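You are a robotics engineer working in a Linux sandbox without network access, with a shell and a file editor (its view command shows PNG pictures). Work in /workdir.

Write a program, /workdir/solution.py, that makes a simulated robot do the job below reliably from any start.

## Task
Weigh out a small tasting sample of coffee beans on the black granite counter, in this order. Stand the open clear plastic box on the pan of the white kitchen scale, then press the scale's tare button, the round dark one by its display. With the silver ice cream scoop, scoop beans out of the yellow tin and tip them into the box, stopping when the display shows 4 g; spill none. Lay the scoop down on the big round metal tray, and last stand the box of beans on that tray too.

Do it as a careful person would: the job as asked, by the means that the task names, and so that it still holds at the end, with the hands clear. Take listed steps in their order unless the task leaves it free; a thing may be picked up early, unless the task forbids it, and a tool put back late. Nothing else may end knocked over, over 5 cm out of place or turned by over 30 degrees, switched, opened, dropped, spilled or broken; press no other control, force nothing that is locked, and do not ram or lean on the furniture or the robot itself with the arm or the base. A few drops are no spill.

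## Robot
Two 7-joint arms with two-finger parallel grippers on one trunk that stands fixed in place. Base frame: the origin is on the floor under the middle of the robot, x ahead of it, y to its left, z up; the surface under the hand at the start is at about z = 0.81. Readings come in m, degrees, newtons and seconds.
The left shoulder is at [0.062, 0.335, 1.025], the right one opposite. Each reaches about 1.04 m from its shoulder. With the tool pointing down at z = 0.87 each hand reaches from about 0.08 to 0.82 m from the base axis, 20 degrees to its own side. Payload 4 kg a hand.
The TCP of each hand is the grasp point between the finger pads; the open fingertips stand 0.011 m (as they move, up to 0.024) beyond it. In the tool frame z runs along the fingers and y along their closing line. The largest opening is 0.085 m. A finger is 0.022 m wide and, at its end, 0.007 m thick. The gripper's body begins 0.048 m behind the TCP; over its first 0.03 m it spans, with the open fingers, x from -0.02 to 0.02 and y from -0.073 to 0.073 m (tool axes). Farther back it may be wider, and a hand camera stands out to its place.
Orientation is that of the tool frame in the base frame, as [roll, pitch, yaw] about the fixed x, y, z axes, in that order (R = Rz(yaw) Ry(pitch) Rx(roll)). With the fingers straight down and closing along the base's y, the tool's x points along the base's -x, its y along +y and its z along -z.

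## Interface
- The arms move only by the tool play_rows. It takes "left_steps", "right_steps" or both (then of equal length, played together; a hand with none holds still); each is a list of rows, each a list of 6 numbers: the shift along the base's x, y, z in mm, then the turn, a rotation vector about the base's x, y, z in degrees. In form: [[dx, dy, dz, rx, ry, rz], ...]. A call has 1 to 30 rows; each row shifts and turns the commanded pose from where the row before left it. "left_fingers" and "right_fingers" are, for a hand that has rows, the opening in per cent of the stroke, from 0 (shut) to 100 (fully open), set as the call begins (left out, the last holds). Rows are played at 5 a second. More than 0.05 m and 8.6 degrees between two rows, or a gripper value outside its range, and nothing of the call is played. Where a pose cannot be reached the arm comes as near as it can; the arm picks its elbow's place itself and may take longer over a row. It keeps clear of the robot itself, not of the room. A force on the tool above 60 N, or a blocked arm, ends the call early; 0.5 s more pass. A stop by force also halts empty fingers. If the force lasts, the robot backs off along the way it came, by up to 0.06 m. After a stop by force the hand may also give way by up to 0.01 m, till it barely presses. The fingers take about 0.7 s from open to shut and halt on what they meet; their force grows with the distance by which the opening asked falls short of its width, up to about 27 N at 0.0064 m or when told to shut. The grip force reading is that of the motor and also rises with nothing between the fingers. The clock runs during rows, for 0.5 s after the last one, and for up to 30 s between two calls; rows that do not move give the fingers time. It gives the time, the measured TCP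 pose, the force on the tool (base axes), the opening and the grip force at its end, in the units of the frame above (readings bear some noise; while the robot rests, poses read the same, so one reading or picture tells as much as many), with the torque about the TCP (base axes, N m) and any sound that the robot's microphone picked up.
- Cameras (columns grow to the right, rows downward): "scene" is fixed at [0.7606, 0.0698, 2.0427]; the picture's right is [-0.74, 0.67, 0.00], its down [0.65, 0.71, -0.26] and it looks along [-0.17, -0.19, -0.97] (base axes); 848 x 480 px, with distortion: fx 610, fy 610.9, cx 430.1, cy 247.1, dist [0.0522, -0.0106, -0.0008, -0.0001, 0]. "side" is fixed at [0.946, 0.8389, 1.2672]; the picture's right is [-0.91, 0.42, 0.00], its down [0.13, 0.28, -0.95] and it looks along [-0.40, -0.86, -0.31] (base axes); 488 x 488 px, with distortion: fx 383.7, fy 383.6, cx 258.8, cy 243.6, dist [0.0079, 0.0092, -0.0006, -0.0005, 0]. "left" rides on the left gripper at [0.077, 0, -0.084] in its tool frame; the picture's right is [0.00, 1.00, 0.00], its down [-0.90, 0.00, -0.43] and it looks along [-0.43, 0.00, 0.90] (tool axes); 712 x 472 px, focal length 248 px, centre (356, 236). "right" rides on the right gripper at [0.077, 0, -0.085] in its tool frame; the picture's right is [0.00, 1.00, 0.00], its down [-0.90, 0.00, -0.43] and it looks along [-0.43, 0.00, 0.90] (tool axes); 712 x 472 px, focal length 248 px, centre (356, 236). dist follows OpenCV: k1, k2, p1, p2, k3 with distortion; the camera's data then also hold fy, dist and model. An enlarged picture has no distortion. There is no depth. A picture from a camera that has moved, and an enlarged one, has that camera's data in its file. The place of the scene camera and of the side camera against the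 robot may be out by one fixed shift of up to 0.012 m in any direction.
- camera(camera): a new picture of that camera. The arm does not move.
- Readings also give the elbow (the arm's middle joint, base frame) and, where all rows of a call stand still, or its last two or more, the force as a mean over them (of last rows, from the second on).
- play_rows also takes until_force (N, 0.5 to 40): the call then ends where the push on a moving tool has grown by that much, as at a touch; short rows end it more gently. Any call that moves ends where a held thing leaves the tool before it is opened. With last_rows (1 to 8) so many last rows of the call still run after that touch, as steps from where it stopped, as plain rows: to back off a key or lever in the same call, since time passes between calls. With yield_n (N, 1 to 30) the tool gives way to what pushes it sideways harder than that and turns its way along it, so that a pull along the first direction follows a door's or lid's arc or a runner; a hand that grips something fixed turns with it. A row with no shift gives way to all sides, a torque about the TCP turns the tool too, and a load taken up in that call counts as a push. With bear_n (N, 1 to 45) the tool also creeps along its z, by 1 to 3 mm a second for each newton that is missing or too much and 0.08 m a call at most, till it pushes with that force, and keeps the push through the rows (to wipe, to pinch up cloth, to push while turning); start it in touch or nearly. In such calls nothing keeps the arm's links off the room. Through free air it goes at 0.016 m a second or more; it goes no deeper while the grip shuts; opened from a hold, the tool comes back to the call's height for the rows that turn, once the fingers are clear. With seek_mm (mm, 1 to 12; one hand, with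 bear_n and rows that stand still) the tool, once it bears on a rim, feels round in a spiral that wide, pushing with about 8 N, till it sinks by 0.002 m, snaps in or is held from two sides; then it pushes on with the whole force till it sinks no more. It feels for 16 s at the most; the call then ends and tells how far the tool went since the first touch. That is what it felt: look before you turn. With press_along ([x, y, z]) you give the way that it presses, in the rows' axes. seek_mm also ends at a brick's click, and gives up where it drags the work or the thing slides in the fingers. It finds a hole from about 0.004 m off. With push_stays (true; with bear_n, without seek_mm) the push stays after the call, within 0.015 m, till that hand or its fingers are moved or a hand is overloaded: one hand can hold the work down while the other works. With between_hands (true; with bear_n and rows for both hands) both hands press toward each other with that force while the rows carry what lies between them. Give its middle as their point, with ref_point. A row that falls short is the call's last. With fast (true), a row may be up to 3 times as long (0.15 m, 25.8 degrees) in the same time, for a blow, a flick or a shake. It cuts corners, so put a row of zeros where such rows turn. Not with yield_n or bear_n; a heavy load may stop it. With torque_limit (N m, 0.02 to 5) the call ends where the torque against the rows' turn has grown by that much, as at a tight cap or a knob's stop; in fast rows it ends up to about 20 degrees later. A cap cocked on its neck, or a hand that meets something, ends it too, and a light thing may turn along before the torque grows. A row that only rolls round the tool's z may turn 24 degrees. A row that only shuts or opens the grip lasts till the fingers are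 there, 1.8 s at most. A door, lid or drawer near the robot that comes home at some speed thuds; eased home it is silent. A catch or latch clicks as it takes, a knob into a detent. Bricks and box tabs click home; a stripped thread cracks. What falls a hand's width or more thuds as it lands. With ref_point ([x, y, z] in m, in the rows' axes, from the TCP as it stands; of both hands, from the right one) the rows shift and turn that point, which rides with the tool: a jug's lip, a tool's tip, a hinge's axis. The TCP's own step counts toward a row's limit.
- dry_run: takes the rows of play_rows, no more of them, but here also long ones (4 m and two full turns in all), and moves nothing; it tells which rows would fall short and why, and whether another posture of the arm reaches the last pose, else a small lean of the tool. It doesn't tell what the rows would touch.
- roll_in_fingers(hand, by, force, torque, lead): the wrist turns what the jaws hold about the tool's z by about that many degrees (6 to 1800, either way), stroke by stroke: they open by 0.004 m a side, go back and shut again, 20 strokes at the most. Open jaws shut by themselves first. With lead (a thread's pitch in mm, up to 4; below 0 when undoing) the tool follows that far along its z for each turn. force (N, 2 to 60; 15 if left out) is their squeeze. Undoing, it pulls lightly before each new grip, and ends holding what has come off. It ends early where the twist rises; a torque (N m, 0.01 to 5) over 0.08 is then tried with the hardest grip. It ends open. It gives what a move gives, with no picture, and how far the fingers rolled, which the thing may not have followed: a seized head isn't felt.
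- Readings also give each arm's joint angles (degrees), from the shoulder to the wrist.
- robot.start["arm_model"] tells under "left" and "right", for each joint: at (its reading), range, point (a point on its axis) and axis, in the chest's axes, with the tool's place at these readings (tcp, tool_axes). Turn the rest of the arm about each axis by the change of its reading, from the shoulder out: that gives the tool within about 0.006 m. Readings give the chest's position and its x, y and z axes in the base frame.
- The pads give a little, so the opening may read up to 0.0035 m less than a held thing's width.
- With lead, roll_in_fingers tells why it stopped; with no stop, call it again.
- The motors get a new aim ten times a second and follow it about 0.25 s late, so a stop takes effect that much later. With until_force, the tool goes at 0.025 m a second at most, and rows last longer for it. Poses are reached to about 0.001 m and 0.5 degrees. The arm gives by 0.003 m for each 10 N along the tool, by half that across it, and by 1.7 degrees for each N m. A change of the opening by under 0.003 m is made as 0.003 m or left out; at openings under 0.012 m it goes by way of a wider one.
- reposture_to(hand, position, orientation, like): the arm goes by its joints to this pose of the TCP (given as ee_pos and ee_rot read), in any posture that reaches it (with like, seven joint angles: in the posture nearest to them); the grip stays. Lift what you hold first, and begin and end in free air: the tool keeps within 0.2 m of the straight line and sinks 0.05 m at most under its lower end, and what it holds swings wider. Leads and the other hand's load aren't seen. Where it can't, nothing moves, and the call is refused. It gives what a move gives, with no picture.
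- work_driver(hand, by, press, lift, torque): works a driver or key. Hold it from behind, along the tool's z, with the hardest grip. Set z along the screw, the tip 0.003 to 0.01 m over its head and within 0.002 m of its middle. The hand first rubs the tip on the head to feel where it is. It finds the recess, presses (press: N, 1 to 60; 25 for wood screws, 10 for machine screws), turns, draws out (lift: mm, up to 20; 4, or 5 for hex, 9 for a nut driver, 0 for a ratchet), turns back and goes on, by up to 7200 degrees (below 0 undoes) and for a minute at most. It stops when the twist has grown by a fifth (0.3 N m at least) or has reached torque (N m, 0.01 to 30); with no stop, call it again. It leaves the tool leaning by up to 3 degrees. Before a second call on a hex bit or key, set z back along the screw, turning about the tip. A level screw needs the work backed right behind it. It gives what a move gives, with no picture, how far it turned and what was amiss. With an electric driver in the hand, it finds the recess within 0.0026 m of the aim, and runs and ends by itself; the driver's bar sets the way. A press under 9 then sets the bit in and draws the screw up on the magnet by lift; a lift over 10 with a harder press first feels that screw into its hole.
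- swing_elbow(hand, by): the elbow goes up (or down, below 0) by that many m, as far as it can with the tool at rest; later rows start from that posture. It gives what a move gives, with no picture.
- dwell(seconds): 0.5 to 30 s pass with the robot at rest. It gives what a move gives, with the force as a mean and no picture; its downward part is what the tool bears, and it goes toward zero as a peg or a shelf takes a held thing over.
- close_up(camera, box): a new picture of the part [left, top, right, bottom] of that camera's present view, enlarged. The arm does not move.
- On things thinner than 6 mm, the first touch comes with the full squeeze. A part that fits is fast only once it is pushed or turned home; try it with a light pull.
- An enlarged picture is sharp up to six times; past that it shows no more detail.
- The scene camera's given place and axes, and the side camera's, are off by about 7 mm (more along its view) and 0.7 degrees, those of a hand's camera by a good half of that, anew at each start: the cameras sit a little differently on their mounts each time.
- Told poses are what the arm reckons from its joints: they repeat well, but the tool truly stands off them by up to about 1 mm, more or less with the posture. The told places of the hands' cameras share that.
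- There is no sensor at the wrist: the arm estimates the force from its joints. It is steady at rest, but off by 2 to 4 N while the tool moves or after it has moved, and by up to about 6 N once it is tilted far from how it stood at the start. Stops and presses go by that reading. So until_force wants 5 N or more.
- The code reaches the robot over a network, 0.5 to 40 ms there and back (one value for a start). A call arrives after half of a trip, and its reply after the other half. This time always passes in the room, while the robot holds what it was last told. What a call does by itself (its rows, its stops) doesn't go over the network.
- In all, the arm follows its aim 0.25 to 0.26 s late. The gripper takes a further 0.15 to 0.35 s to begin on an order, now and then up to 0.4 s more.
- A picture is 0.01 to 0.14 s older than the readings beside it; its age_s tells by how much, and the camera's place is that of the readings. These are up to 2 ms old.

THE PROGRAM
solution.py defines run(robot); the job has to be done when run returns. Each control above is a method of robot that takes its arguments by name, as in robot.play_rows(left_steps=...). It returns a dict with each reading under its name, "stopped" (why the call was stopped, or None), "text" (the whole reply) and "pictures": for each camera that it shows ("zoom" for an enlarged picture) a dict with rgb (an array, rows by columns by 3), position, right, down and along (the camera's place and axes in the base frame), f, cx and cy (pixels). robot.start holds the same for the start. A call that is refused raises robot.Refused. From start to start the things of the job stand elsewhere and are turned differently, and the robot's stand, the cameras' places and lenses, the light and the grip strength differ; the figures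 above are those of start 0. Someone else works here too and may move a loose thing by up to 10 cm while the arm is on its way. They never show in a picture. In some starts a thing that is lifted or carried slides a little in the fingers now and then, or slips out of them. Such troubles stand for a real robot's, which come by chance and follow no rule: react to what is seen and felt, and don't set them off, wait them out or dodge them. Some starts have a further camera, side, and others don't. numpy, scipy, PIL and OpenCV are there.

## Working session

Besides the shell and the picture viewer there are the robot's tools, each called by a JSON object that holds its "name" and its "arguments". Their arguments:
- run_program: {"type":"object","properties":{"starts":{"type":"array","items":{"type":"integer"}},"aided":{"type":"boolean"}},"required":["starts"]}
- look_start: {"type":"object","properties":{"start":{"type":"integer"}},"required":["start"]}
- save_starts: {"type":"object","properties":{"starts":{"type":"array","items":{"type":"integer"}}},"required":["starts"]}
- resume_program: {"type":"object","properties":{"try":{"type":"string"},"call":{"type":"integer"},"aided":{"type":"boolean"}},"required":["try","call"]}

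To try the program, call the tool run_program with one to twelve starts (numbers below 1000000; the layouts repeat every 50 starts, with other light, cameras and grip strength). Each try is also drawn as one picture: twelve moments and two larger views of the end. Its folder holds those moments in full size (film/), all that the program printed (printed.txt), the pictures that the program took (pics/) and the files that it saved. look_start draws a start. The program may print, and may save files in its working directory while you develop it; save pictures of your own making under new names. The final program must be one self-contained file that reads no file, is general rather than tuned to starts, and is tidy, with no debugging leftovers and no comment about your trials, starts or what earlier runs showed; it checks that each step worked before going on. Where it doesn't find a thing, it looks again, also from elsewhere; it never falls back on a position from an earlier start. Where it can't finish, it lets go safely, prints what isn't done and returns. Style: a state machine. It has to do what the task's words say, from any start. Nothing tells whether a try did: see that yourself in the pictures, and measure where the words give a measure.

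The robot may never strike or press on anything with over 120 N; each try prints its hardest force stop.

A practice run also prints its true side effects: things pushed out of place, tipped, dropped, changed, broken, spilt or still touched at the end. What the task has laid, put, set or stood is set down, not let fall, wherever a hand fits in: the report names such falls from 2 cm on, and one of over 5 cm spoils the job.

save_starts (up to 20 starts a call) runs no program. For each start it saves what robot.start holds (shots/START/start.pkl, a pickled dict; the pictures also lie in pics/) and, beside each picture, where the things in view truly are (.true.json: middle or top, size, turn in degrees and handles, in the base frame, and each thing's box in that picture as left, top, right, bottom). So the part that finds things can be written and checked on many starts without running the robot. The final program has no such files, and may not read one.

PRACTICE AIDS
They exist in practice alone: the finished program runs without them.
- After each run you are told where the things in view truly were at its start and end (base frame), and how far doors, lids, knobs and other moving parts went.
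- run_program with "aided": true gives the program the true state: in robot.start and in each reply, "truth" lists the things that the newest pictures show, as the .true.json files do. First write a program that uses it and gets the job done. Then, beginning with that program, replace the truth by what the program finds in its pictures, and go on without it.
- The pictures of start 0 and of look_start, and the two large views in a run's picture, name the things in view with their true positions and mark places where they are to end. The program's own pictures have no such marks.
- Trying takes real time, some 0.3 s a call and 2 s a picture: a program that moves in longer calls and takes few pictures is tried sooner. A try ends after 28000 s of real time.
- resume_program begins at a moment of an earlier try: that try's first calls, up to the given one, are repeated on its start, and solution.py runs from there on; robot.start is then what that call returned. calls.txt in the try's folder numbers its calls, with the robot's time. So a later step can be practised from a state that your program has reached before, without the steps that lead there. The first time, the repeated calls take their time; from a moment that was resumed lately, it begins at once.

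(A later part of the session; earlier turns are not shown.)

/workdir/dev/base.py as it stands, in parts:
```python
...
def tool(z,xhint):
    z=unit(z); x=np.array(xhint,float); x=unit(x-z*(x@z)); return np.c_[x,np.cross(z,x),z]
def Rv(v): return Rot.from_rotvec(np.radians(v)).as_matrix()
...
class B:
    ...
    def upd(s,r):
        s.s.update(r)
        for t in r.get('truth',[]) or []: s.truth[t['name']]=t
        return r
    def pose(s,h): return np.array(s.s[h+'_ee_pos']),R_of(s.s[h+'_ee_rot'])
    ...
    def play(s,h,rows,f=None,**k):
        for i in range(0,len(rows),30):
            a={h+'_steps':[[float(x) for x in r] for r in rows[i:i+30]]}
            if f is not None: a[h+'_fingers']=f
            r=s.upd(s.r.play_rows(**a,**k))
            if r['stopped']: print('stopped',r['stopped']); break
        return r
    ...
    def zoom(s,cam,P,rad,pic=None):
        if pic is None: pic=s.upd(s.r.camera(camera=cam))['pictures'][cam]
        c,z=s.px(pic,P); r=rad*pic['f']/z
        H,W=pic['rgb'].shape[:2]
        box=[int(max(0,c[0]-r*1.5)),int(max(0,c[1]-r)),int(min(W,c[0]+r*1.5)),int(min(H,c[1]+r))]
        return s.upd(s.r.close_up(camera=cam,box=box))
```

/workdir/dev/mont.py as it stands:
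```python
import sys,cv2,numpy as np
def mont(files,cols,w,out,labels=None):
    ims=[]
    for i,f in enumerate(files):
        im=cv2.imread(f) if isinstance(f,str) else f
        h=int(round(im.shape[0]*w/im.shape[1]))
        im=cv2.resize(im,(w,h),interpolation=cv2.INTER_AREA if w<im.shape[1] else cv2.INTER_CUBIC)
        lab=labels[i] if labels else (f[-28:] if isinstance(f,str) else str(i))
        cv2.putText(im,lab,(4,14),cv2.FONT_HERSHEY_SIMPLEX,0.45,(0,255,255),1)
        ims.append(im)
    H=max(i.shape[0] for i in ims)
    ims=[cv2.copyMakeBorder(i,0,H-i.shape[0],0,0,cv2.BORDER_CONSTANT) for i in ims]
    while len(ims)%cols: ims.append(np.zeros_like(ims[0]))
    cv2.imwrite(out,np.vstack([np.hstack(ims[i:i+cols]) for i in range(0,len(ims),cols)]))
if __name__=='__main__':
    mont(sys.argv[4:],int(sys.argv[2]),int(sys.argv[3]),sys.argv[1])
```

View /tmp/m1.png

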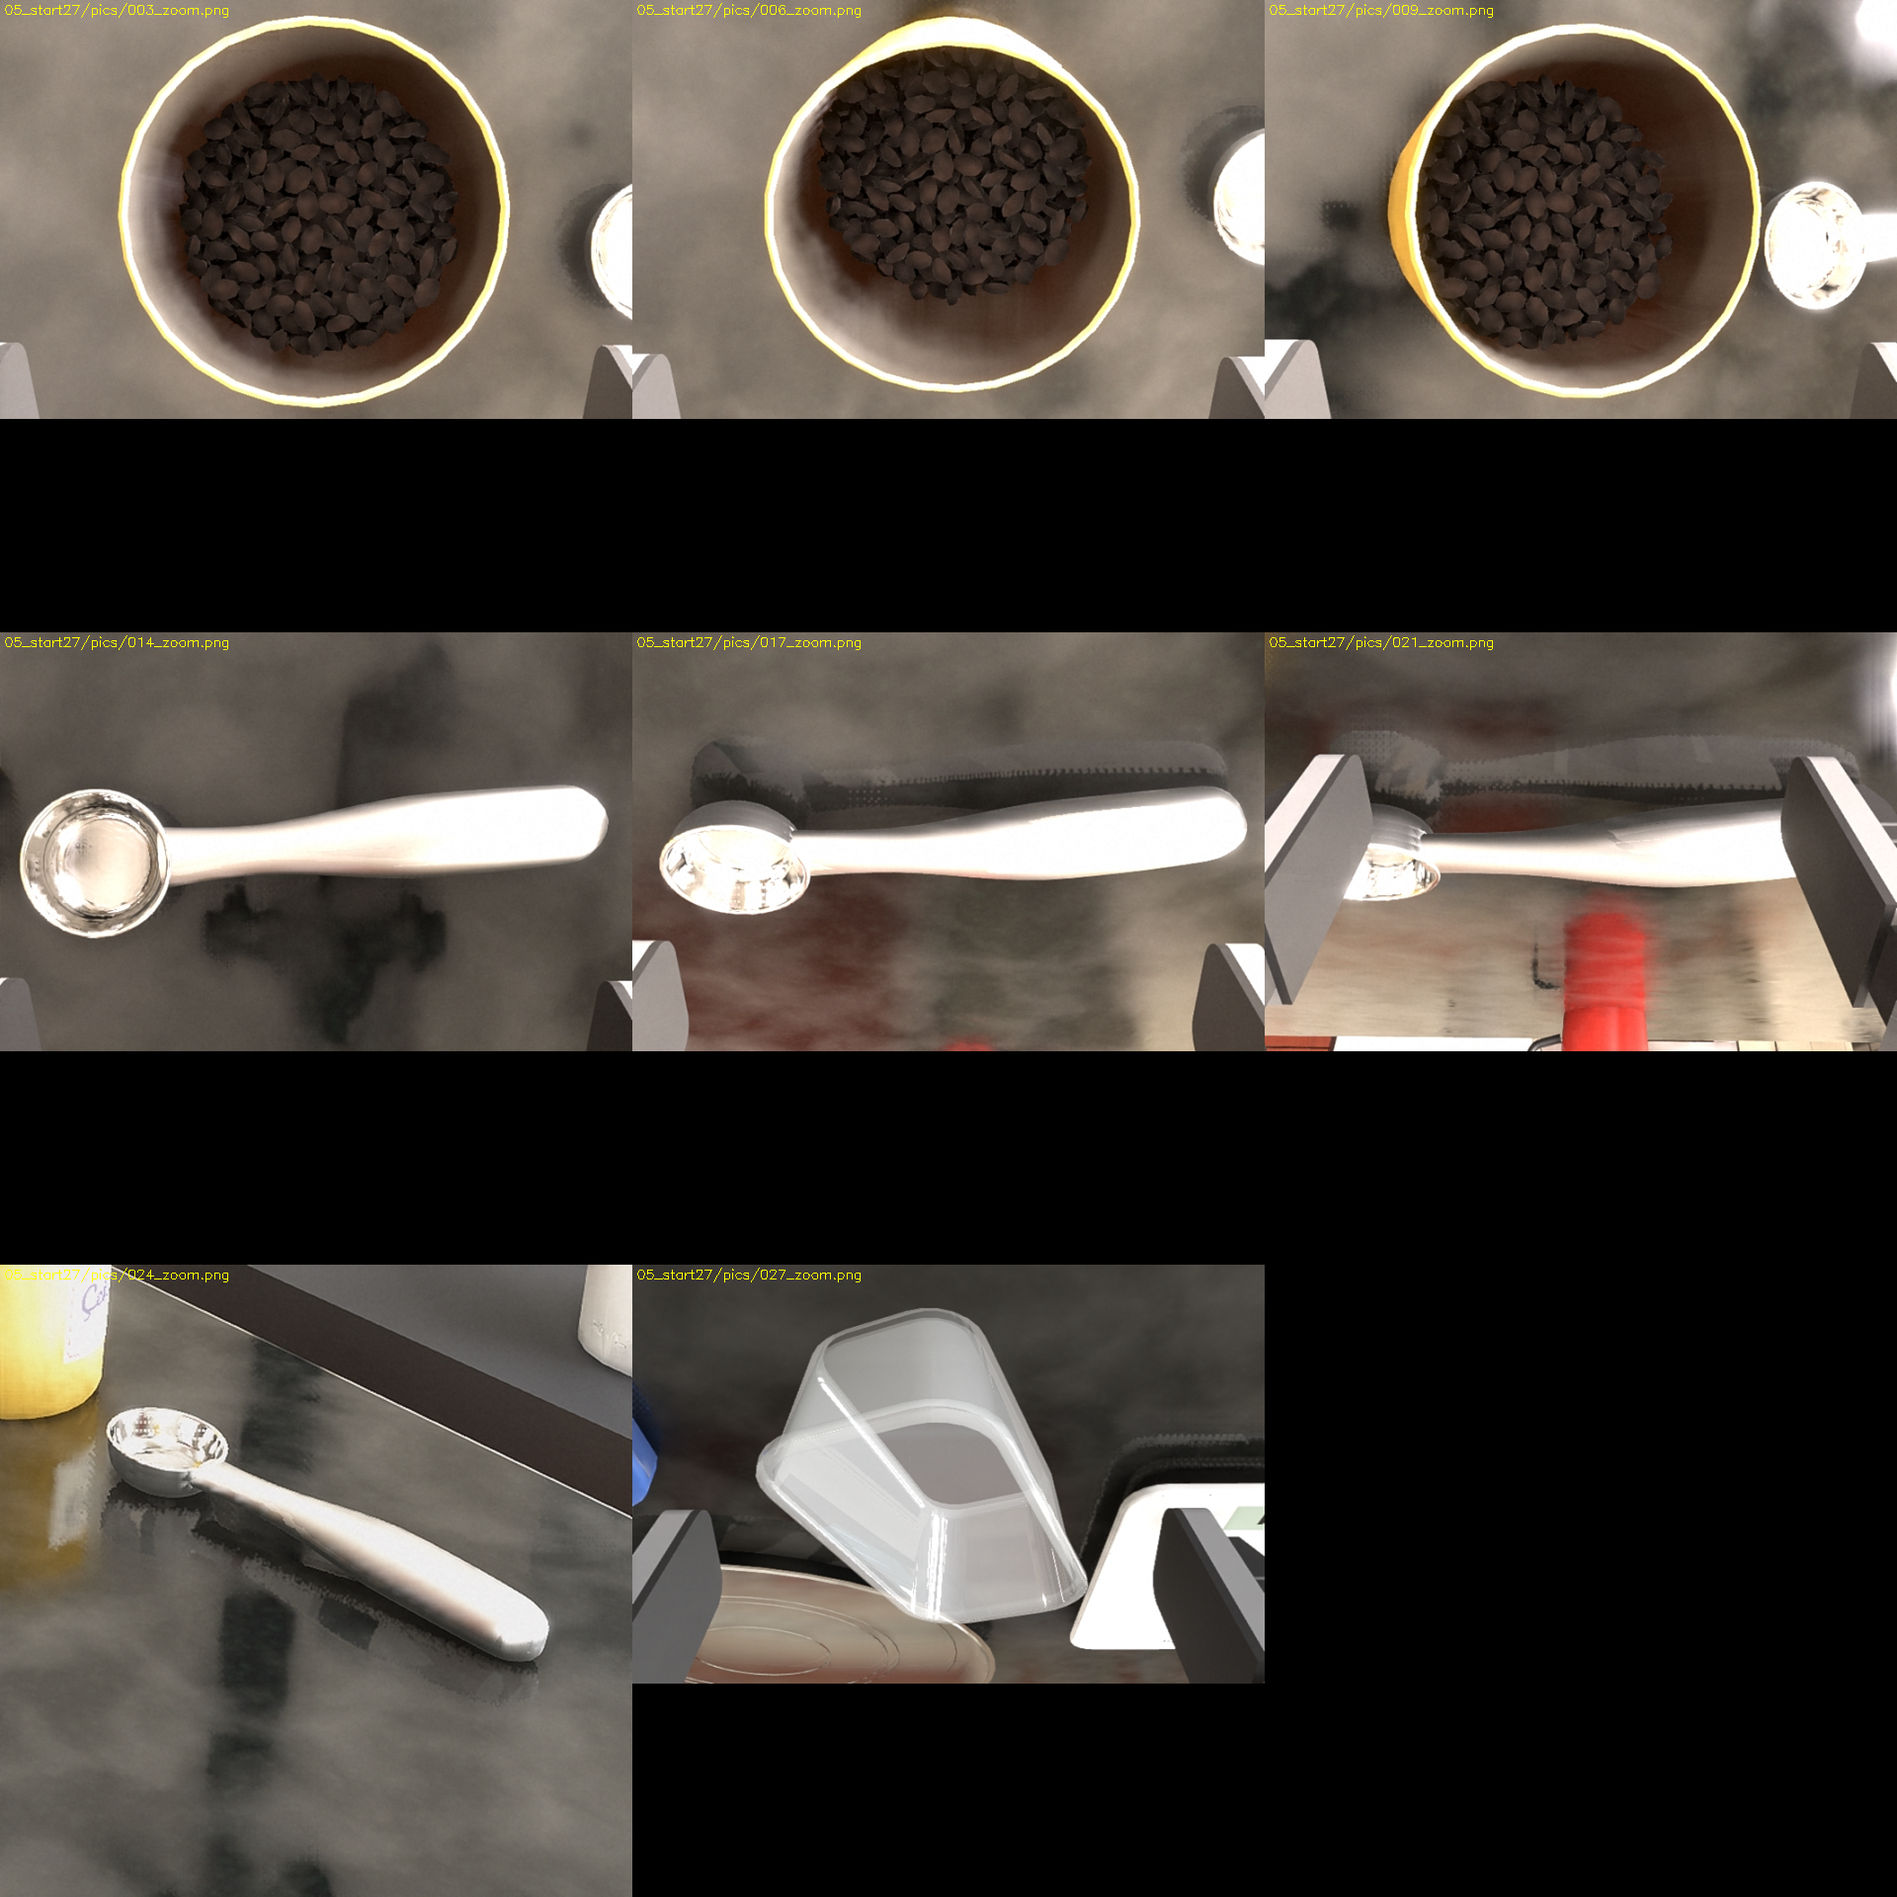

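```bash
cd /workdir; cat > dev/pic.py <<'E'
import json,cv2,numpy as np
def load(path):
    path=path[:-4] if path.endswith('.png') else path
    d=json.load(open(path+'.json'))
    for k in ('position','right','down','along','dist'):
        if k in d: d[k]=np.array(d[k],float)
    d['rgb']=cv2.imread(path+'.png')[:,:,::-1].copy()
    return d
def proj(pic,P):
    d=np.asarray(P,float)-pic['position']; z=d@pic['along']
    x=(d@pic['right'])/z; y=(d@pic['down'])/z
    if 'dist' in pic:
        k1,k2,p1,p2,k3=pic['dist']; r2=x*x+y*y; g=1+k1*r2+k2*r2**2+k3*r2**3
        x,y=x*g+2*p1*x*y+p2*(r2+2*x*x), y*g+p1*(r2+2*y*y)+2*p2*x*y
    return np.stack([pic['cx']+pic['f']*x,pic['cy']+pic.get('fy',pic['f'])*y],-1)
def ortho(pic,c,z,half,res,yaw=0):
    hx,hy=half if np.ndim(half) else (half,half)
    u,v=np.meshgrid(np.arange(-hx,hx,res),np.arange(hy,-hy,-res))
    ca,sa=np.cos(np.radians(yaw)),np.sin(np.radians(yaw))
    P=np.stack([c[0]+ca*u-sa*v,c[1]+sa*u+ca*v,np.full_like(u,z)],-1)
    m=proj(pic,P).astype(np.float32)
    return cv2.remap(pic['rgb'],m[...,0],m[...,1],cv2.INTER_LINEAR)
def ray(pic,uv):
    d=pic['along']+pic['right']*(uv[0]-pic['cx'])/pic['f']+pic['down']*(uv[1]-pic['cy'])/pic['f']
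    return d/np.linalg.norm(d)
def onplane(pic,uv,z):
    d=ray(pic,uv); return pic['position']+d*(z-pic['position'][2])/d[2]
E
python3 - <<'E'
import sys; sys.path.insert(0,'dev')
from pic import *
P='runs/005_start27/pics/'
a,b,c=[load(P+n+'_zoom') for n in ('003','006','009')]
for p in (a,b,c): print(p['position'],p['f'])
for z in np.arange(0.815,0.87,0.002):
    o=[ortho(p,(0.459,0.251),z,0.018,0.0003).astype(float).mean(2) for p in (a,b,c)]
    o=[x-cv2.GaussianBlur(x,(0,0),6) for x in o]
    def best(x,y):
        r=cv2.matchTemplate(x.astype(np.float32),y[3:-3,3:-3].astype(np.float32),cv2.TM_CCOEFF_NORMED); return r.max()
    print(round(z,3),round(best(o[0],o[1]),2),round(best(o[0],o[2]),2))
for z in (0.89,0.893,0.895,0.897):
    for p in (a,b,c):
        o=ortho(p,(0.459,0.251),z,0.055,0.0002); m=(o[...,0]>245)&(o[...,1]>235)
        ys,xs=np.nonzero(m); X=xs*0.0002-0.055; Y=0.055-ys*0.0002; k=np.abs(np.hypot(X,Y)-0.044)<0.006; X=X[k];Y=Y[k]
        for it in range(5):
            s=np.linalg.lstsq(np.c_[2*X,2*Y,np.ones(len(X))],X*X+Y*Y,rcond=None)[0]; r=np.sqrt(s[2]+s[0]**2+s[1]**2)
            e=np.hypot(X-s[0],Y-s[1])-r; k=np.abs(e)<max(0.0012,1.5*e.std()); X=X[k];Y=Y[k]
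        print(z,np.round([s[0]*1000,s[1]*1000,r*1000,e.std()*1000],2),end=' ')
    print()
o=ortho(load(P+'014_zoom'),(0.464,0.431),0.828,(0.11,0.035),0.000125,-85)
cv2.imwrite('/tmp/o1.png',o[:,:,::-1])
# side views on the scoop's vertical plane
ims=[o]
for n in ('017','021','024'):
    p=load(P+n+'_zoom'); u,v=np.meshgrid(np.arange(-0.11,0.11,0.000125),np.arange(0.85,0.80,-0.000125))
    ca,sa=np.cos(np.radians(-85)),np.sin(np.radians(-85))
    m=proj(p,np.stack([0.464+ca*u,0.431+sa*u,v],-1)).astype(np.float32)
    ims.append(cv2.remap(p['rgb'],m[...,0],m[...,1],cv2.INTER_LINEAR)); print(p['position'])
im=np.vstack(ims).copy()
for x in range(0,im.shape[1],80): im[:, x][::6]=(0,255,0)
for y in range(0,im.shape[0],80): im[y][::6]=(0,255,0)
cv2.imwrite('/tmp/o1.png',im[:,:,::-1])
E
```

```text
[0.4598 0.2524 1.0715] 843.3
[0.4006 0.251  1.0626] 814.1
[0.4596 0.1929 1.0617] 808.4
0.815 0.07 0.12
0.817 0.06 0.12
0.819 0.05 0.11
0.821 0.04 0.09
0.823 0.02 0.06
0.825 0.01 0.03
0.827 -0.01 0.0
0.829 -0.04 -0.03
0.831 0.0 -0.05
0.833 0.14 0.03
0.835 0.3 0.17
0.837 0.44 0.33
0.839 0.5 0.48
0.841 0.5 0.54
0.843 0.51 0.54
0.845 0.51 0.54
0.847 0.51 0.55
0.849 0.44 0.53
0.851 0.31 0.4
0.853 0.18 0.24
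0.855 0.09 0.1
0.857 0.04 -0.0
0.859 0.01 -0.03
0.861 -0.02 -0.02
0.863 -0.03 0.0
0.865 -0.01 0.03
0.867 0.01 0.04
0.869 0.03 0.04
0.89 [ 0.15 -0.89 46.2   0.6 ] 0.89 [ 1.72  0.44 46.41  0.59] 0.89 [ 0.05  1.3  46.04  0.61] 
0.893 [ 0.15 -0.84 45.45  0.59] 0.893 [ 0.68  0.44 45.6   0.58] 0.893 [ 0.06  0.27 45.25  0.59] 
0.895 [ 0.16 -0.82 44.93  0.59] 0.895 [-1.000e-02  4.300e-01  4.506e+01  5.800e-01] 0.895 [ 0.07 -0.43 44.7   0.59] 
0.897 [ 0.17 -0.8  44.43  0.58] 0.897 [-0.71  0.43 44.52  0.58] 0.897 [ 0.07 -1.12 44.17  0.58] 
[0.2808 0.4301 0.9689]
[0.2796 0.4322 0.8989]
[1.1421 0.9397 1.3151]
```

View /tmp/o1.png

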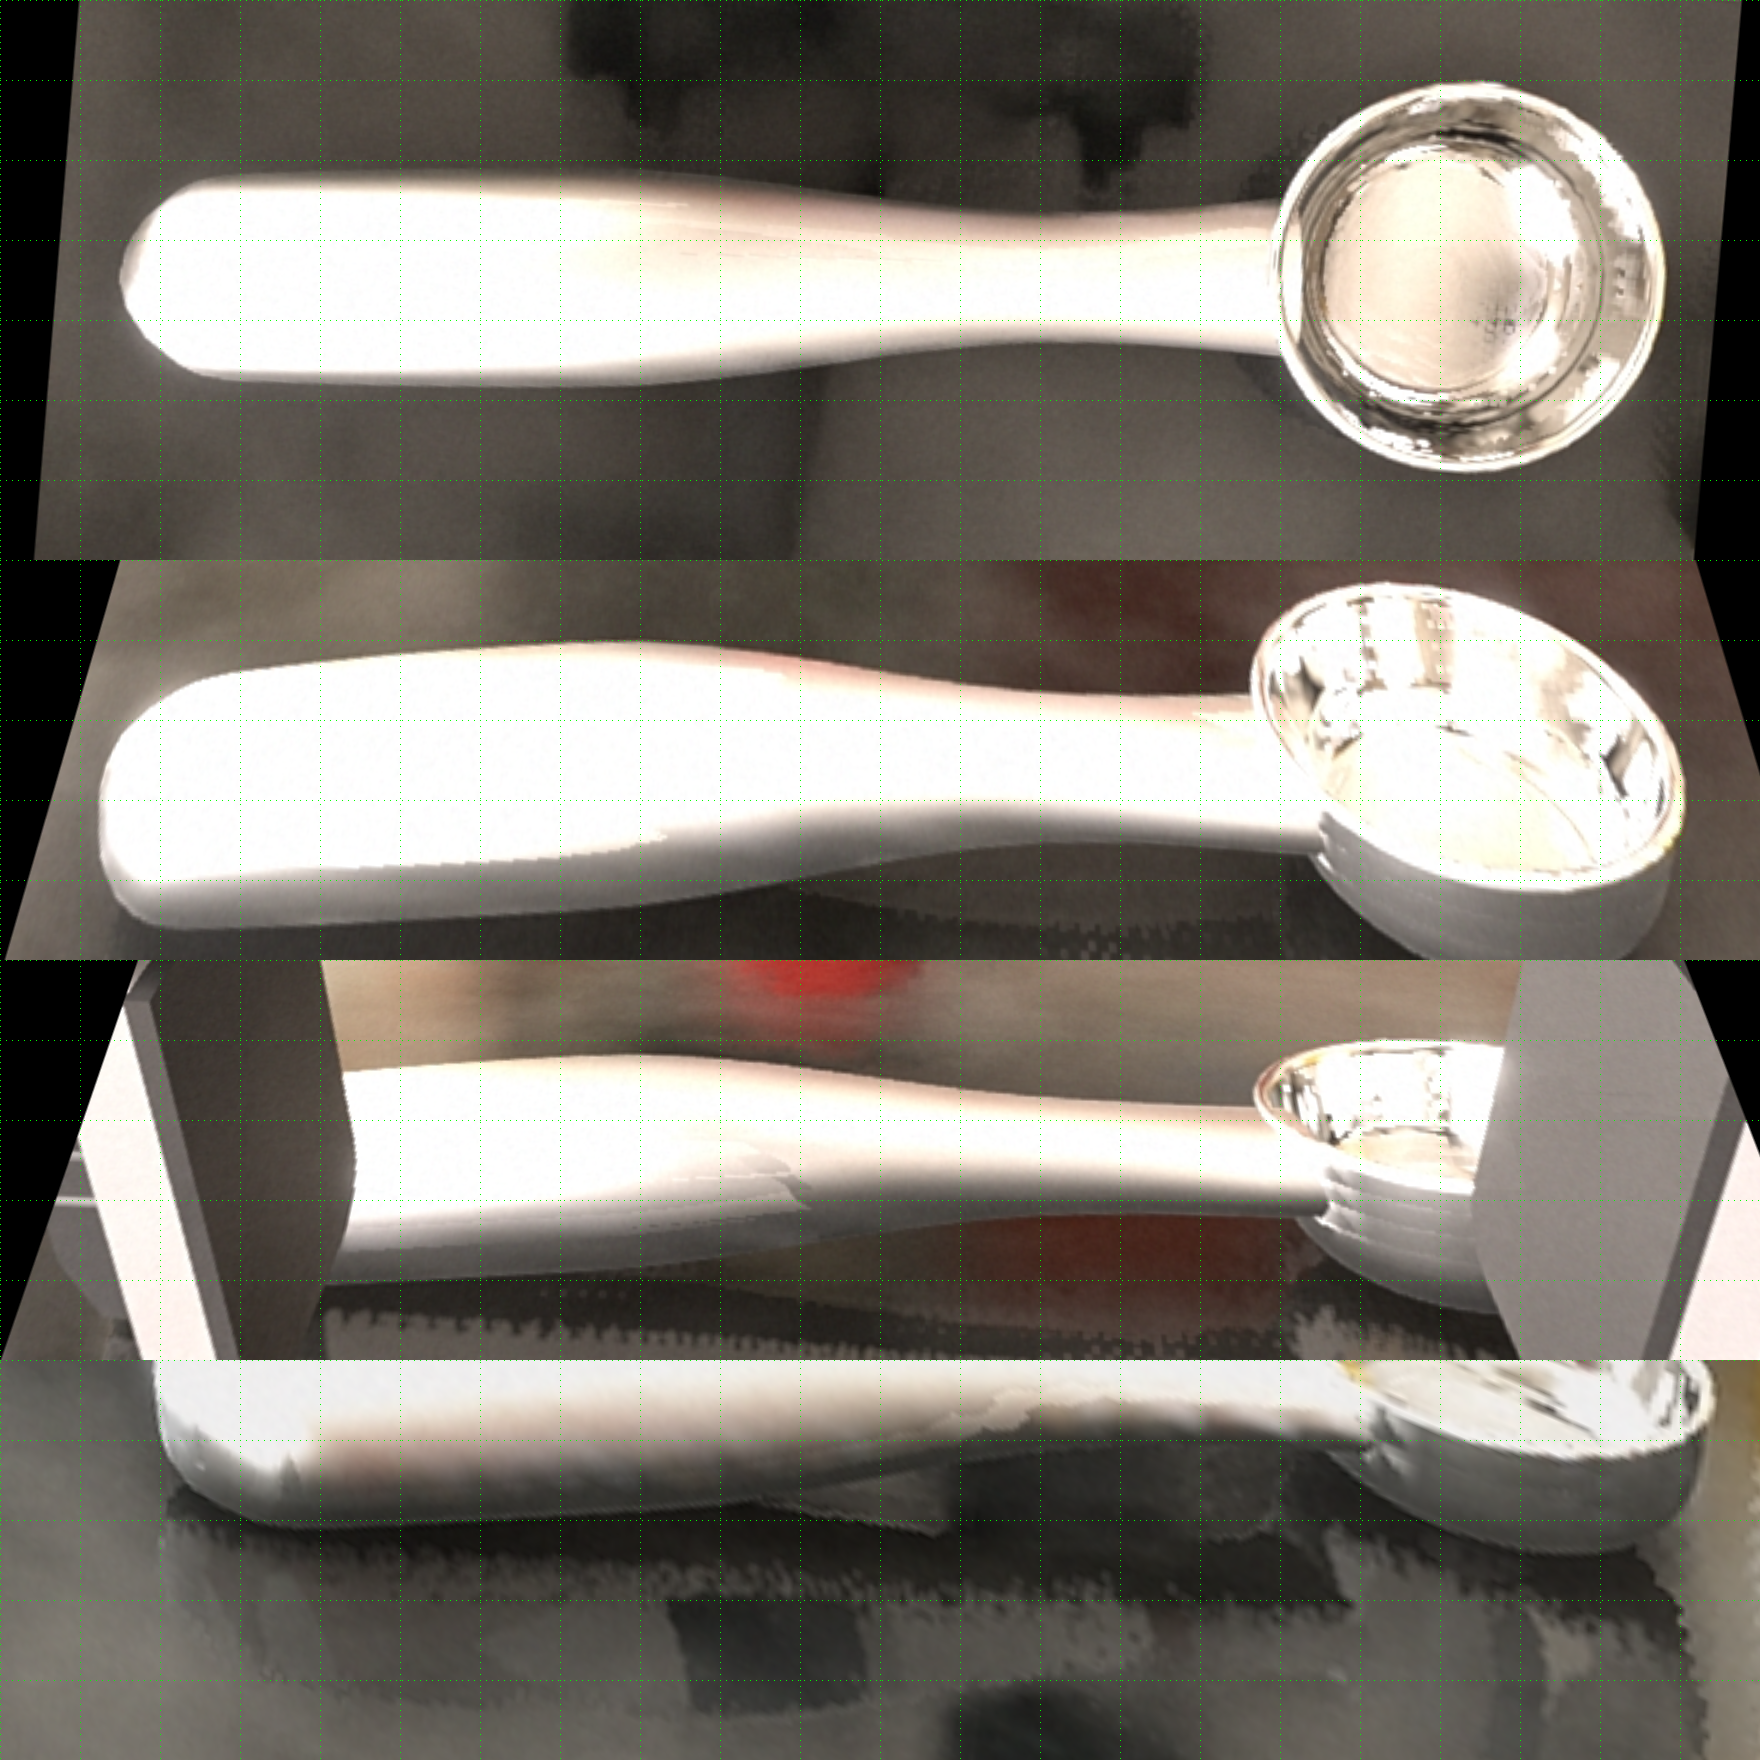

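```bash
cd /workdir; cat > dev/kin.py <<'E'
import numpy as np
from scipy.spatial.transform import Rotation as Rot
def skew(a): return np.array([[0,-a[2],a[1]],[a[2],0,-a[0]],[-a[1],a[0],0.]])
class Kin:
    def __init__(s,start,hand):
        m=start['arm_model'][hand]; c=np.array(start['chest position'])
        s.at=np.radians(m['at']); s.lo,s.hi=np.radians(m['range']).T
        s.pt=np.array(m['point'])+c; s.ax=np.array(m['axis']); s.ax/=np.linalg.norm(s.ax,axis=1)[:,None]
        s.tcp=np.array(m['tcp'])+c; s.R0=Rot.from_matrix(np.array(m['tool_axes']).T).as_matrix()
        s.K=[skew(a) for a in s.ax]
    def fk(s,q):
        q=np.atleast_2d(q); n=len(q); R=np.tile(np.eye(3),(n,1,1)); t=np.zeros((n,3)); pts=[];axs=[]
        for j in range(7):
            d=(q[:,j]-s.at[j])[:,None,None]; K=s.K[j]
            p=R@s.pt[j]+t; pts.append(p); axs.append(R@s.ax[j])
            R=R@(np.eye(3)+np.sin(d)*K+(1-np.cos(d))*(K@K)); t=p-R@s.pt[j]
        return R@s.tcp+t,R@s.R0,np.stack(pts,1),np.stack(axs,1)
    def step(s,q,P,Rt,damp=0.02):
        p,R,pts,axs=s.fk(q)
        e=np.concatenate([P-p,0.3*Rot.from_matrix(Rt@R.transpose(0,2,1)).as_rotvec()],1)
        J=np.concatenate([np.cross(axs,p[:,None]-pts),0.3*axs],2).transpose(0,2,1)
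        dq=(J.transpose(0,2,1)@np.linalg.solve(J@J.transpose(0,2,1)+damp**2*np.eye(6),e[...,None]))[...,0]
        dq*=np.minimum(1,0.5/(np.abs(dq).max(1)+1e-9))[:,None]
        return np.clip(q+dq,s.lo,s.hi),np.linalg.norm(e,axis=1)
E
python3 - <<'E'
import sys,pickle; sys.path.insert(0,'dev')
from kin import *
from base import *
np.set_printoptions(suppress=True,precision=3,linewidth=150)
st=pickle.load(open('shots/27/start.pkl','rb'))
for h in ('left','right'):
    k=Kin(st,h); p,R,pts,axs=k.fk(np.zeros(7)); print(h,p,R,pts,axs,sep='\n')
k=Kin(st,'left')
Q=np.radians([st['left_joint angles'],[-7.9, 44.7, -32.3, 67.7, 13.0, 97.3, 157.8],[-13.4, 27.3, -35.4, 91.5, 14.3, 72.4, 155.2],[6.7, 48.0, -26.9, 62.4, 22.3, 105.1, 143.9],[-58.9, 25.0, -62.5, 87.8, 22.3, 80.9, 175.3],[-32.5, 51.0, -51.5, 64.9, 32.1, 104.7, 166.0],[-95.0, 32.2, -93.9, 135.6, 59.6, 34.3, 140.1],[-74.3, 29.3, -62.0, 142.5, 94.2, 17.1, 110.1],[-106.7, 35.9, -117.3, 122.8, 43.7, 55.8, 152.0]])
for a,b in zip(Q[:-1],Q[1:]):
    p0,R0,_,_=k.fk(a); p1,R1,_,_=k.fk(b); q=a[None].copy(); w=Rot.from_matrix(R1[0]@R0[0].T).as_rotvec()
    for t in np.linspace(0,1,21)[1:]:
        for i in range(3): q,e=k.step(q,p0+(p1-p0)*t,Rot.from_rotvec(w*t).as_matrix()@R0)
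    print(p1[0],np.degrees(b).round(),np.degrees(q[0]).round(),e)
for s in range(30):
    st=pickle.load(open(f'shots/{s}/start.pkl','rb')); print(s,st['left_joint angles'],st['right_joint angles'])
E
```

```text
left
[[0.06  0.328 2.07 ]]
[[[-1. -0. -0.]
  [ 0. -1.  0.]
  [-0.  0.  1.]]]
[[[0.06  0.33  0.896]
  [0.06  0.335 1.025]
  [0.06  0.342 1.235]
  [0.06  0.335 1.446]
  [0.06  0.329 1.654]
  [0.06  0.329 1.76 ]
  [0.06  0.329 1.927]]]
[[[ 0.  0. -1.]
  [ 0.  1.  0.]
  [-0.  0.  1.]
  [ 0.  1.  0.]
  [-0. -0.  1.]
  [ 0.  1. -0.]
  [-0.  0.  1.]]]
right
[[ 0.06  -0.329  2.069]]
[[[-1.  0.  0.]
  [-0. -1. -0.]
  [ 0. -0.  1.]]]
[[[ 0.06  -0.33   0.896]
  [ 0.06  -0.335  1.025]
  [ 0.06  -0.342  1.235]
  [ 0.06  -0.336  1.446]
  [ 0.06  -0.329  1.654]
  [ 0.06  -0.329  1.76 ]
  [ 0.06  -0.329  1.927]]]
[[[ 0.  0.  1.]
  [-0.  1.  0.]
  [-0.  0. -1.]
  [-0.  1. -0.]
  [ 0.  0. -1.]
  [-0.  1.  0.]
  [-0.  0. -1.]]]
[0.492 0.251 0.962] [ -8.  45. -32.  68.  13.  97. 158.] [ -8.  45. -32.  68.  13.  97. 158.] [0.]
[0.467 0.251 0.97 ] [-13.  27. -35.  92.  14.  72. 155.] [-13.  27. -35.  92.  14.  72. 155.] [0.]
[0.492 0.228 0.959] [  7.  48. -27.  62.  22. 105. 144.] [  7.  48. -27.  62.  22. 105. 144.] [0.]
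[0.45  0.449 1.051] [-59.  25. -63.  88.  22.  81. 175.] [-51.  20. -47.  88.  15.  79. 175.] [0.044]
[0.497 0.432 0.964] [-32.  51. -52.  65.  32. 105. 166.] [-32.  50. -49.  65.  30. 104. 167.] [0.]
[0.385 0.43  0.923] [-95.  32. -94. 136.  60.  34. 140.] [-96.  18. -82. 136.  32.  21. 170.] [0.]
[0.383 0.431 0.853] [-74.  29. -62. 142.  94.  17. 110.] [-77.  32. -67. 142.  93.  21. 111.] [0.]
[0.384 0.43  1.023] [-107.   36. -117.  123.   44.   56.  152.] [-108.   34. -117.  123.   42.   54.  154.] [0.]
0 [18.2, 22.9, -22.5, 72.3, 8.6, 86.3, 140.4] [120.6, -32.5, 83.2, 88.5, 32.4, 94.8, 144.4]
1 [-12.1, 12.7, -41.8, 81.6, 8.4, 88.8, 150.8] [10.8, 19.8, -27.8, 71.7, 9.1, 90.6, 142.9]
2 [-23.2, 21.4, -48.1, 81.0, 15.8, 84.5, 155.7] [-12.7, 19.2, -50.4, 86.9, 14.8, 80.9, 141.5]
3 [0.5, 19.3, -36.9, 83.6, 11.7, 80.8, 142.3] [-14.9, 16.6, -51.2, 78.9, 12.7, 90.4, 145.0]
4 [126.7, -38.6, 62.7, 90.5, 35.2, 106.2, 121.0] [14.1, 20.0, -24.4, 68.9, 8.1, 92.7, 143.3]
5 [-7.7, 19.5, -26.2, 84.9, 8.7, 77.7, 161.0] [3.2, 19.2, -34.9, 78.3, 10.9, 85.9, 142.5]
6 [35.1, 29.5, -7.4, 47.0, 3.7, 103.6, 139.3] [112.6, -35.6, 75.0, 92.3, 34.3, 96.5, 143.7]
7 [0.6, 15.9, -34.0, 73.0, 8.8, 93.6, 147.0] [14.2, 7.1, -23.5, 80.8, 2.7, 92.8, 142.7]
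8 [17.2, 35.3, -24.2, 55.6, 13.7, 91.5, 143.0] [118.9, -27.3, 71.1, 87.5, 26.2, 100.7, 135.2]
9 [-1.1, 6.9, -21.1, 79.5, 2.5, 94.0, 160.3] [39.6, 10.8, 1.4, 76.8, -0.3, 92.4, 141.8]
10 [-29.3, 32.6, -70.5, 81.5, 30.6, 86.9, 140.3] [-36.7, 25.2, -84.0, 85.1, 25.2, 91.7, 134.2]
11 [9.3, 20.3, -28.5, 79.9, 9.6, 82.2, 142.4] [-27.2, 19.5, -67.7, 81.7, 18.0, 90.5, 140.9]
12 [10.8, 20.0, -26.5, 79.2, 8.9, 82.8, 142.9] [42.3, 24.8, 78.8, 87.3, -24.3, 87.7, -143.6]
13 [0.6, 17.6, -35.5, 78.6, 10.1, 87.1, 144.6] [-0.5, 16.4, -35.9, 74.4, 9.5, 92.1, 146.1]
14 [3.9, 17.3, -30.1, 83.4, 8.7, 81.6, 145.8] [-42.5, 33.2, -82.4, 85.5, 32.8, 89.6, 141.3]
15 [5.2, 17.7, -29.6, 82.3, 8.7, 82.3, 145.3] [-35.5, 20.5, -76.9, 83.6, 20.0, 91.4, 140.0]
16 [29.1, 25.4, -11.3, 54.3, 5.0, 100.7, 141.5] [112.2, -32.6, 73.5, 83.8, 32.2, 103.9, 147.2]
17 [33.7, 25.8, -3.9, 53.0, 1.8, 101.2, 143.2] [117.6, -37.4, 76.7, 92.5, 36.5, 96.0, 140.2]
18 [132.7, -39.2, 87.1, 90.9, 39.2, 91.0, 134.5] [4.7, 18.1, -31.8, 77.8, 9.5, 86.6, 144.3]
19 [-2.4, 14.3, -33.1, 84.4, 7.8, 83.6, 149.2] [2.0, 16.5, -32.4, 78.9, 8.7, 87.1, 146.3]
20 [32.4, 27.5, -9.0, 50.4, 4.2, 102.3, 140.5] [30.9, 17.2, 69.2, 82.5, -16.0, 91.2, -143.0]
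21 [6.0, 14.5, -25.1, 75.8, 6.1, 90.9, 149.6] [-39.2, 34.4, -82.3, 83.3, 34.1, 91.2, 139.3]
22 [29.7, 25.3, -10.3, 54.0, 4.4, 101.0, 142.0] [27.8, 17.1, 60.4, 84.2, -14.8, 87.3, -147.8]
23 [-100.3, -24.2, -73.7, 87.5, -23.5, 98.8, -155.8] [19.6, 22.5, -20.3, 71.0, 7.6, 87.8, 141.3]
24 [-2.0, 15.0, -35.2, 76.2, 8.6, 91.4, 148.0] [-16.1, 15.6, -51.1, 79.0, 12.0, 91.0, 146.3]
25 [12.3, 19.6, -25.6, 71.6, 8.4, 90.6, 143.5] [-34.4, 29.7, -71.4, 81.9, 27.9, 88.0, 144.5]
26 [120.0, -41.3, 76.2, 96.0, 40.0, 94.4, 135.6] [-0.3, 21.7, -40.7, 83.6, 14.1, 80.0, 139.0]
27 [-5.2, 16.2, -38.0, 87.0, 10.0, 80.3, 146.5] [-25.7, 11.1, -53.5, 80.6, 8.9, 92.6, 153.1]
28 [23.9, 36.7, -15.5, 48.1, 9.3, 96.1, 144.5] [-51.4, 31.8, -91.4, 81.0, 32.2, 98.3, 145.0]
29 [27.8, 33.7, -30.0, 46.4, 16.6, 103.1, 130.3] [-1.5, 10.1, 33.7, 91.7, -5.7, 79.9, -144.2]
```

```bash
cd /workdir; python3 - <<'E'
import sys; sys.path.insert(0,'dev')
from pic import *
from mont import mont
P='runs/005_start27/pics/'
ca,sa=np.cos(np.radians(-85)),np.sin(np.radians(-85))
def W(u,v,w): return np.stack([0.464+ca*u-sa*v,0.431+sa*u+ca*v,0.81+w+0*u],-1)
ims=[]
t=np.linspace(0,2*np.pi,40)
for n in ('014','017','021'):
    p=load(P+n+'_zoom'); im=cv2.resize(p['rgb'],None,fx=3,fy=3,interpolation=cv2.INTER_CUBIC)
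    for tilt,col in ((0,(255,0,0)),(6,(0,160,255))):
        pts=proj(p,W(0.072+0.024*np.cos(t),0.024*np.sin(t),0.0215-0.024*np.cos(t)*np.sin(np.radians(tilt))))
        for q in pts: cv2.circle(im,tuple(((q+0.5)*3).astype(int)),2,col,-1)
    c=(proj(p,W(np.array(0.072),0,0.015))*3).astype(int)
    im=cv2.copyMakeBorder(im,300,300,300,300,cv2.BORDER_CONSTANT)
    ims.append(im[c[1]:c[1]+600,c[0]:c[0]+600,::-1].copy())
P='runs/004_start0/pics/'
for n,z in (('018',0.871),('018',0.812),('025',0.828)):
    p=load(P+n+'_zoom'); c=(0.5,-0.296) if n=='018' else (0.62,-0.096)
    h=0.1 if n=='018' else 0.12
    o=ortho(p,c,z,h,h/300)[:,:,::-1].copy(); s=int(round(0.02/(h/300)))
    o[::s,::4]=(0,255,0); o[::4,::s]=(0,255,0); ims.append(o)
mont(ims,3,600,'/tmp/m1.png')
E
```

```text
(no output)
```

View /tmp/m1.png

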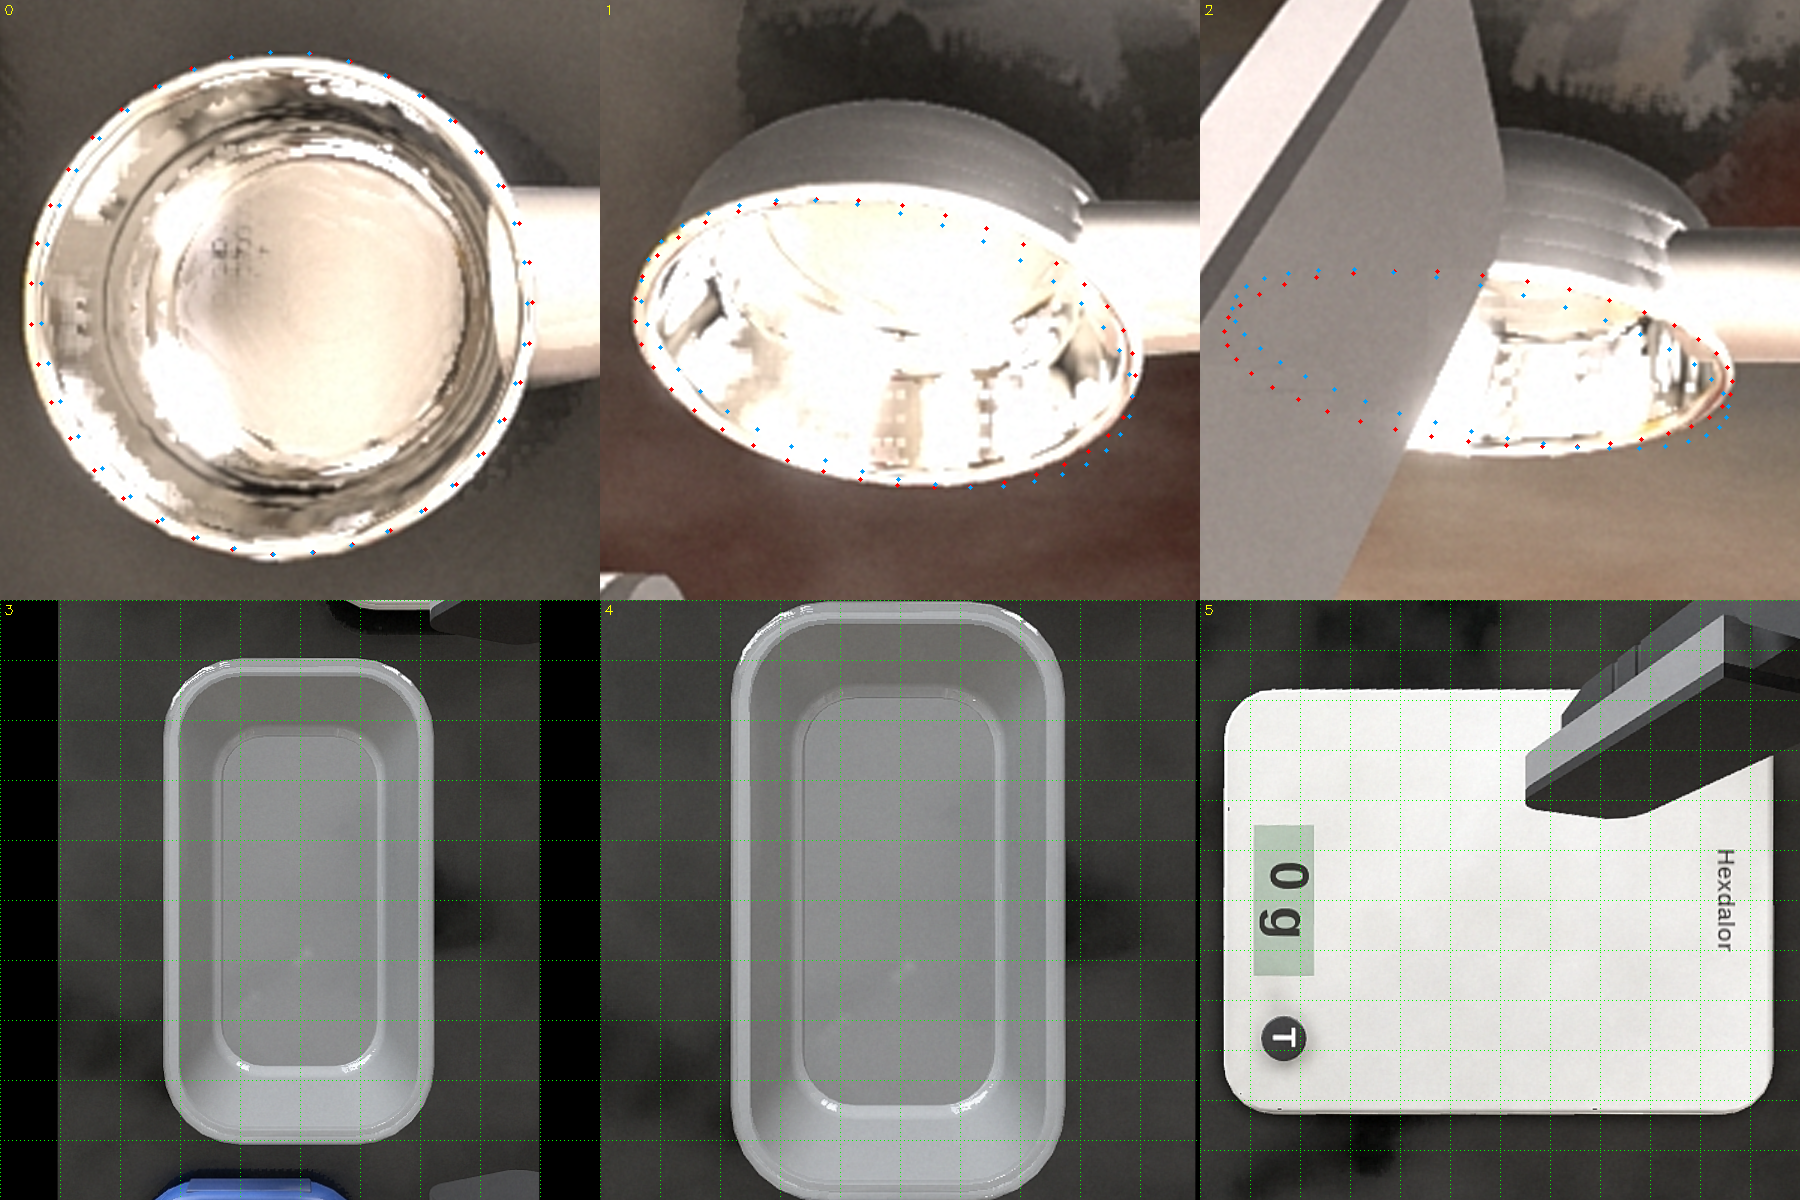

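```bash
cd /workdir; cat > dev/exp.py <<'E'
import sys; sys.path.insert(0,'/workdir/dev')
from base import *
from kin import *
np.set_printoptions(suppress=True,precision=4,linewidth=150)
Z=0.81
def rz(d): return Rv([0,0,d])
def ry(d): return Rv([0,d,0])
def rx(d): return Rv([d,0,0])
def dense(poses,step=0.04,ang=10):
    out=[poses[0]]
    for (p0,R0),(p1,R1) in zip(poses[:-1],poses[1:]):
        w=Rot.from_matrix(R1@R0.T).as_rotvec(degrees=True); d=np.array(p1)-p0
        n=max(1,int(np.ceil(max(np.linalg.norm(d)/step,np.linalg.norm(w)/ang))))
        out+=[(p0+d*t,Rv(w*t)@R0) for t in np.arange(1,n+1)/n]
    return out
class X(B):
    def __init__(s,robot):
        B.__init__(s,robot)
        st=robot.start if 'arm_model' in robot.start else dict(robot.start,arm_model=pickle.load(open('/workdir/shots/0/start.pkl','rb'))['arm_model'])
        s.k={h:Kin(st,h) for h in ('left','right')}
    def best(s,h,poses):
        k=s.k[h]; rng=np.random.default_rng(0); q=rng.uniform(k.lo,k.hi,(200,7))*0.8
        D=dense(poses)
        for i in range(40): q,e=k.step(q,D[0][0],D[0][1])
        q0=q.copy(); sc=np.where(e<0.002,1e3,-1e3)
        for p,R in D:
            for i in range(4): q,e=k.step(q,p,R)
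            m=np.degrees(np.minimum(q-k.lo,k.hi-q)).min(1); el=k.fk(q)[2][:,3,2]
            sc=np.minimum(sc,np.minimum(m,(el-1.1)*200)-1e4*np.maximum(0,e-0.002))
        cur=np.radians(s.s[h+'_joint angles'])
        i=np.argmax(np.minimum(sc,25)-2*np.abs(q0-cur).max(1))
        return sc[i],np.degrees(q0[i])
    def goto(s,h,poses):
        sc,q=s.best(h,poses); p,R=poses[0]
        r=s.upd(s.r.reposture_to(hand=h,position=[float(x) for x in p],orientation=[float(x) for x in Rot.from_matrix(R).as_euler('xyz',degrees=True)],like=[float(x) for x in q]))
        print('goto',h,round(sc,1),q.round(),r[h+'_joint angles'],r['t'],r['stopped'],np.array(r[h+'_ee_pos'])-p)
    def path(s,h,poses,step=0.04,ang=8,f=None,**k):
        D=dense([s.pose(h)]+list(poses),step,ang)
        rows=[np.r_[(b[0]-a[0])*1000,Rot.from_matrix(b[1]@a[1].T).as_rotvec(degrees=True)] for a,b in zip(D[:-1],D[1:])]
        t=time.time(); r=s.play(h,rows,f,**k); p1,R1=s.pose(h); p,R=poses[-1]
        print('path',h,np.round(p,3),'err',np.round((p1-p)*1000,1),round(np.degrees(Rot.from_matrix(R1@R.T).magnitude()),1),'F',r[h+'_force'],'M',r[h+'_moment'],'w',r[h+'_width'],'t',r['t'],'real',round(time.time()-t,1))
        return r
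    def fingers(s,h,f):
        r=s.play(h,[[0]*6]*5,f); print('fingers',h,r[h+'_width'],r[h+'_gripper_force']); return r
    def tell(s,*names):
        for n in names: print('  truth',{k:v for k,v in s.truth[n].items() if k not in('box',)})
def up(pose,d): return (pose[0]+[0,0,d],pose[1])
E
cat > solution.py <<'E'
import sys; sys.path.insert(0,'/workdir/dev')
from exp import *
def run(robot):
    b=X(robot); T=b.truth
    sp=np.array(T['ice cream scoop']['centre']); tin=np.array(T['coffee bean tin']['centre'])
    box=np.array(T['food box']['centre']); pan=np.array(T['kitchen scale pan']['top']); btn=np.array(T['kitchen scale tare button']['handles'][0])
    def bg(c,yaw,z):
        R=rz(yaw); return (np.array([c[0],c[1],z+0.061-0.012])+R@[0,0.042,0],R@tool([0,0,-1],[-1,0,0]))
    yaw=T['food box']['yaw']; g=bg(box,yaw,Z); d=bg(pan,-90,0.828)
    b.goto('right',[up(g,0.12),g,up(g,0.06),up(d,0.04),d])
    b.path('right',[g],f=40); b.fingers('right',0)
    b.path('right',[up(g,0.06)]); b.zoom('side',box+[0,0,0.06],0.12); b.tell('food box')
    b.path('right',[up(d,0.04),up(d,0.008)]); b.path('right',[up(d,-0.004)],step=0.002,until_force=5)
    b.fingers('right',40); b.path('right',[up(d,0.1)])
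    b.zoom('scene',pan,0.12); b.tell('food box')
    t=(btn+[0,0,0.024],tool([0,0,-1],[-1,0,0]))
    b.fingers('right',0)
    b.goto('right',[up(t,0.12),t])
    b.path('right',[up(t,0.012)]); b.zoom('right',btn,0.05)
    b.path('right',[up(t,-0.008)],step=0.002,until_force=7); b.path('right',[up(t,0.1)])
    b.zoom('right',btn+[0,0.055,0],0.05)
    v=(np.array([0.42,-0.28,1.0]),tool([0.15,0.4,-1],[-1,0,0]))
    b.goto('right',[v]); b.fingers('right',100)
    # scoop
    Rs=rz(T['ice cream scoop']['yaw']); o=np.array([sp[0],sp[1],Z])
    Rg=tool([1,0,-1],[0,0,1]); pg=np.array([-0.055,0,0.022])
    g=(o+Rs@pg,Rs@Rg)
    b.goto('left',[up(g,0.15),g])
    b.path('left',[up(g,0.04)],f=60); b.zoom('left',sp,0.08)
    b.path('left',[g],step=0.01); b.fingers('left',0); b.zoom('side',sp,0.1); b.zoom('left',sp,0.08)
    b.path('left',[up(g,0.15)]); b.zoom('side',sp+[0,0,0.15],0.1); b.zoom('left',sp+[0,0,0.15],0.08); b.tell('ice cream scoop')
E
```

```text
(no output)
```

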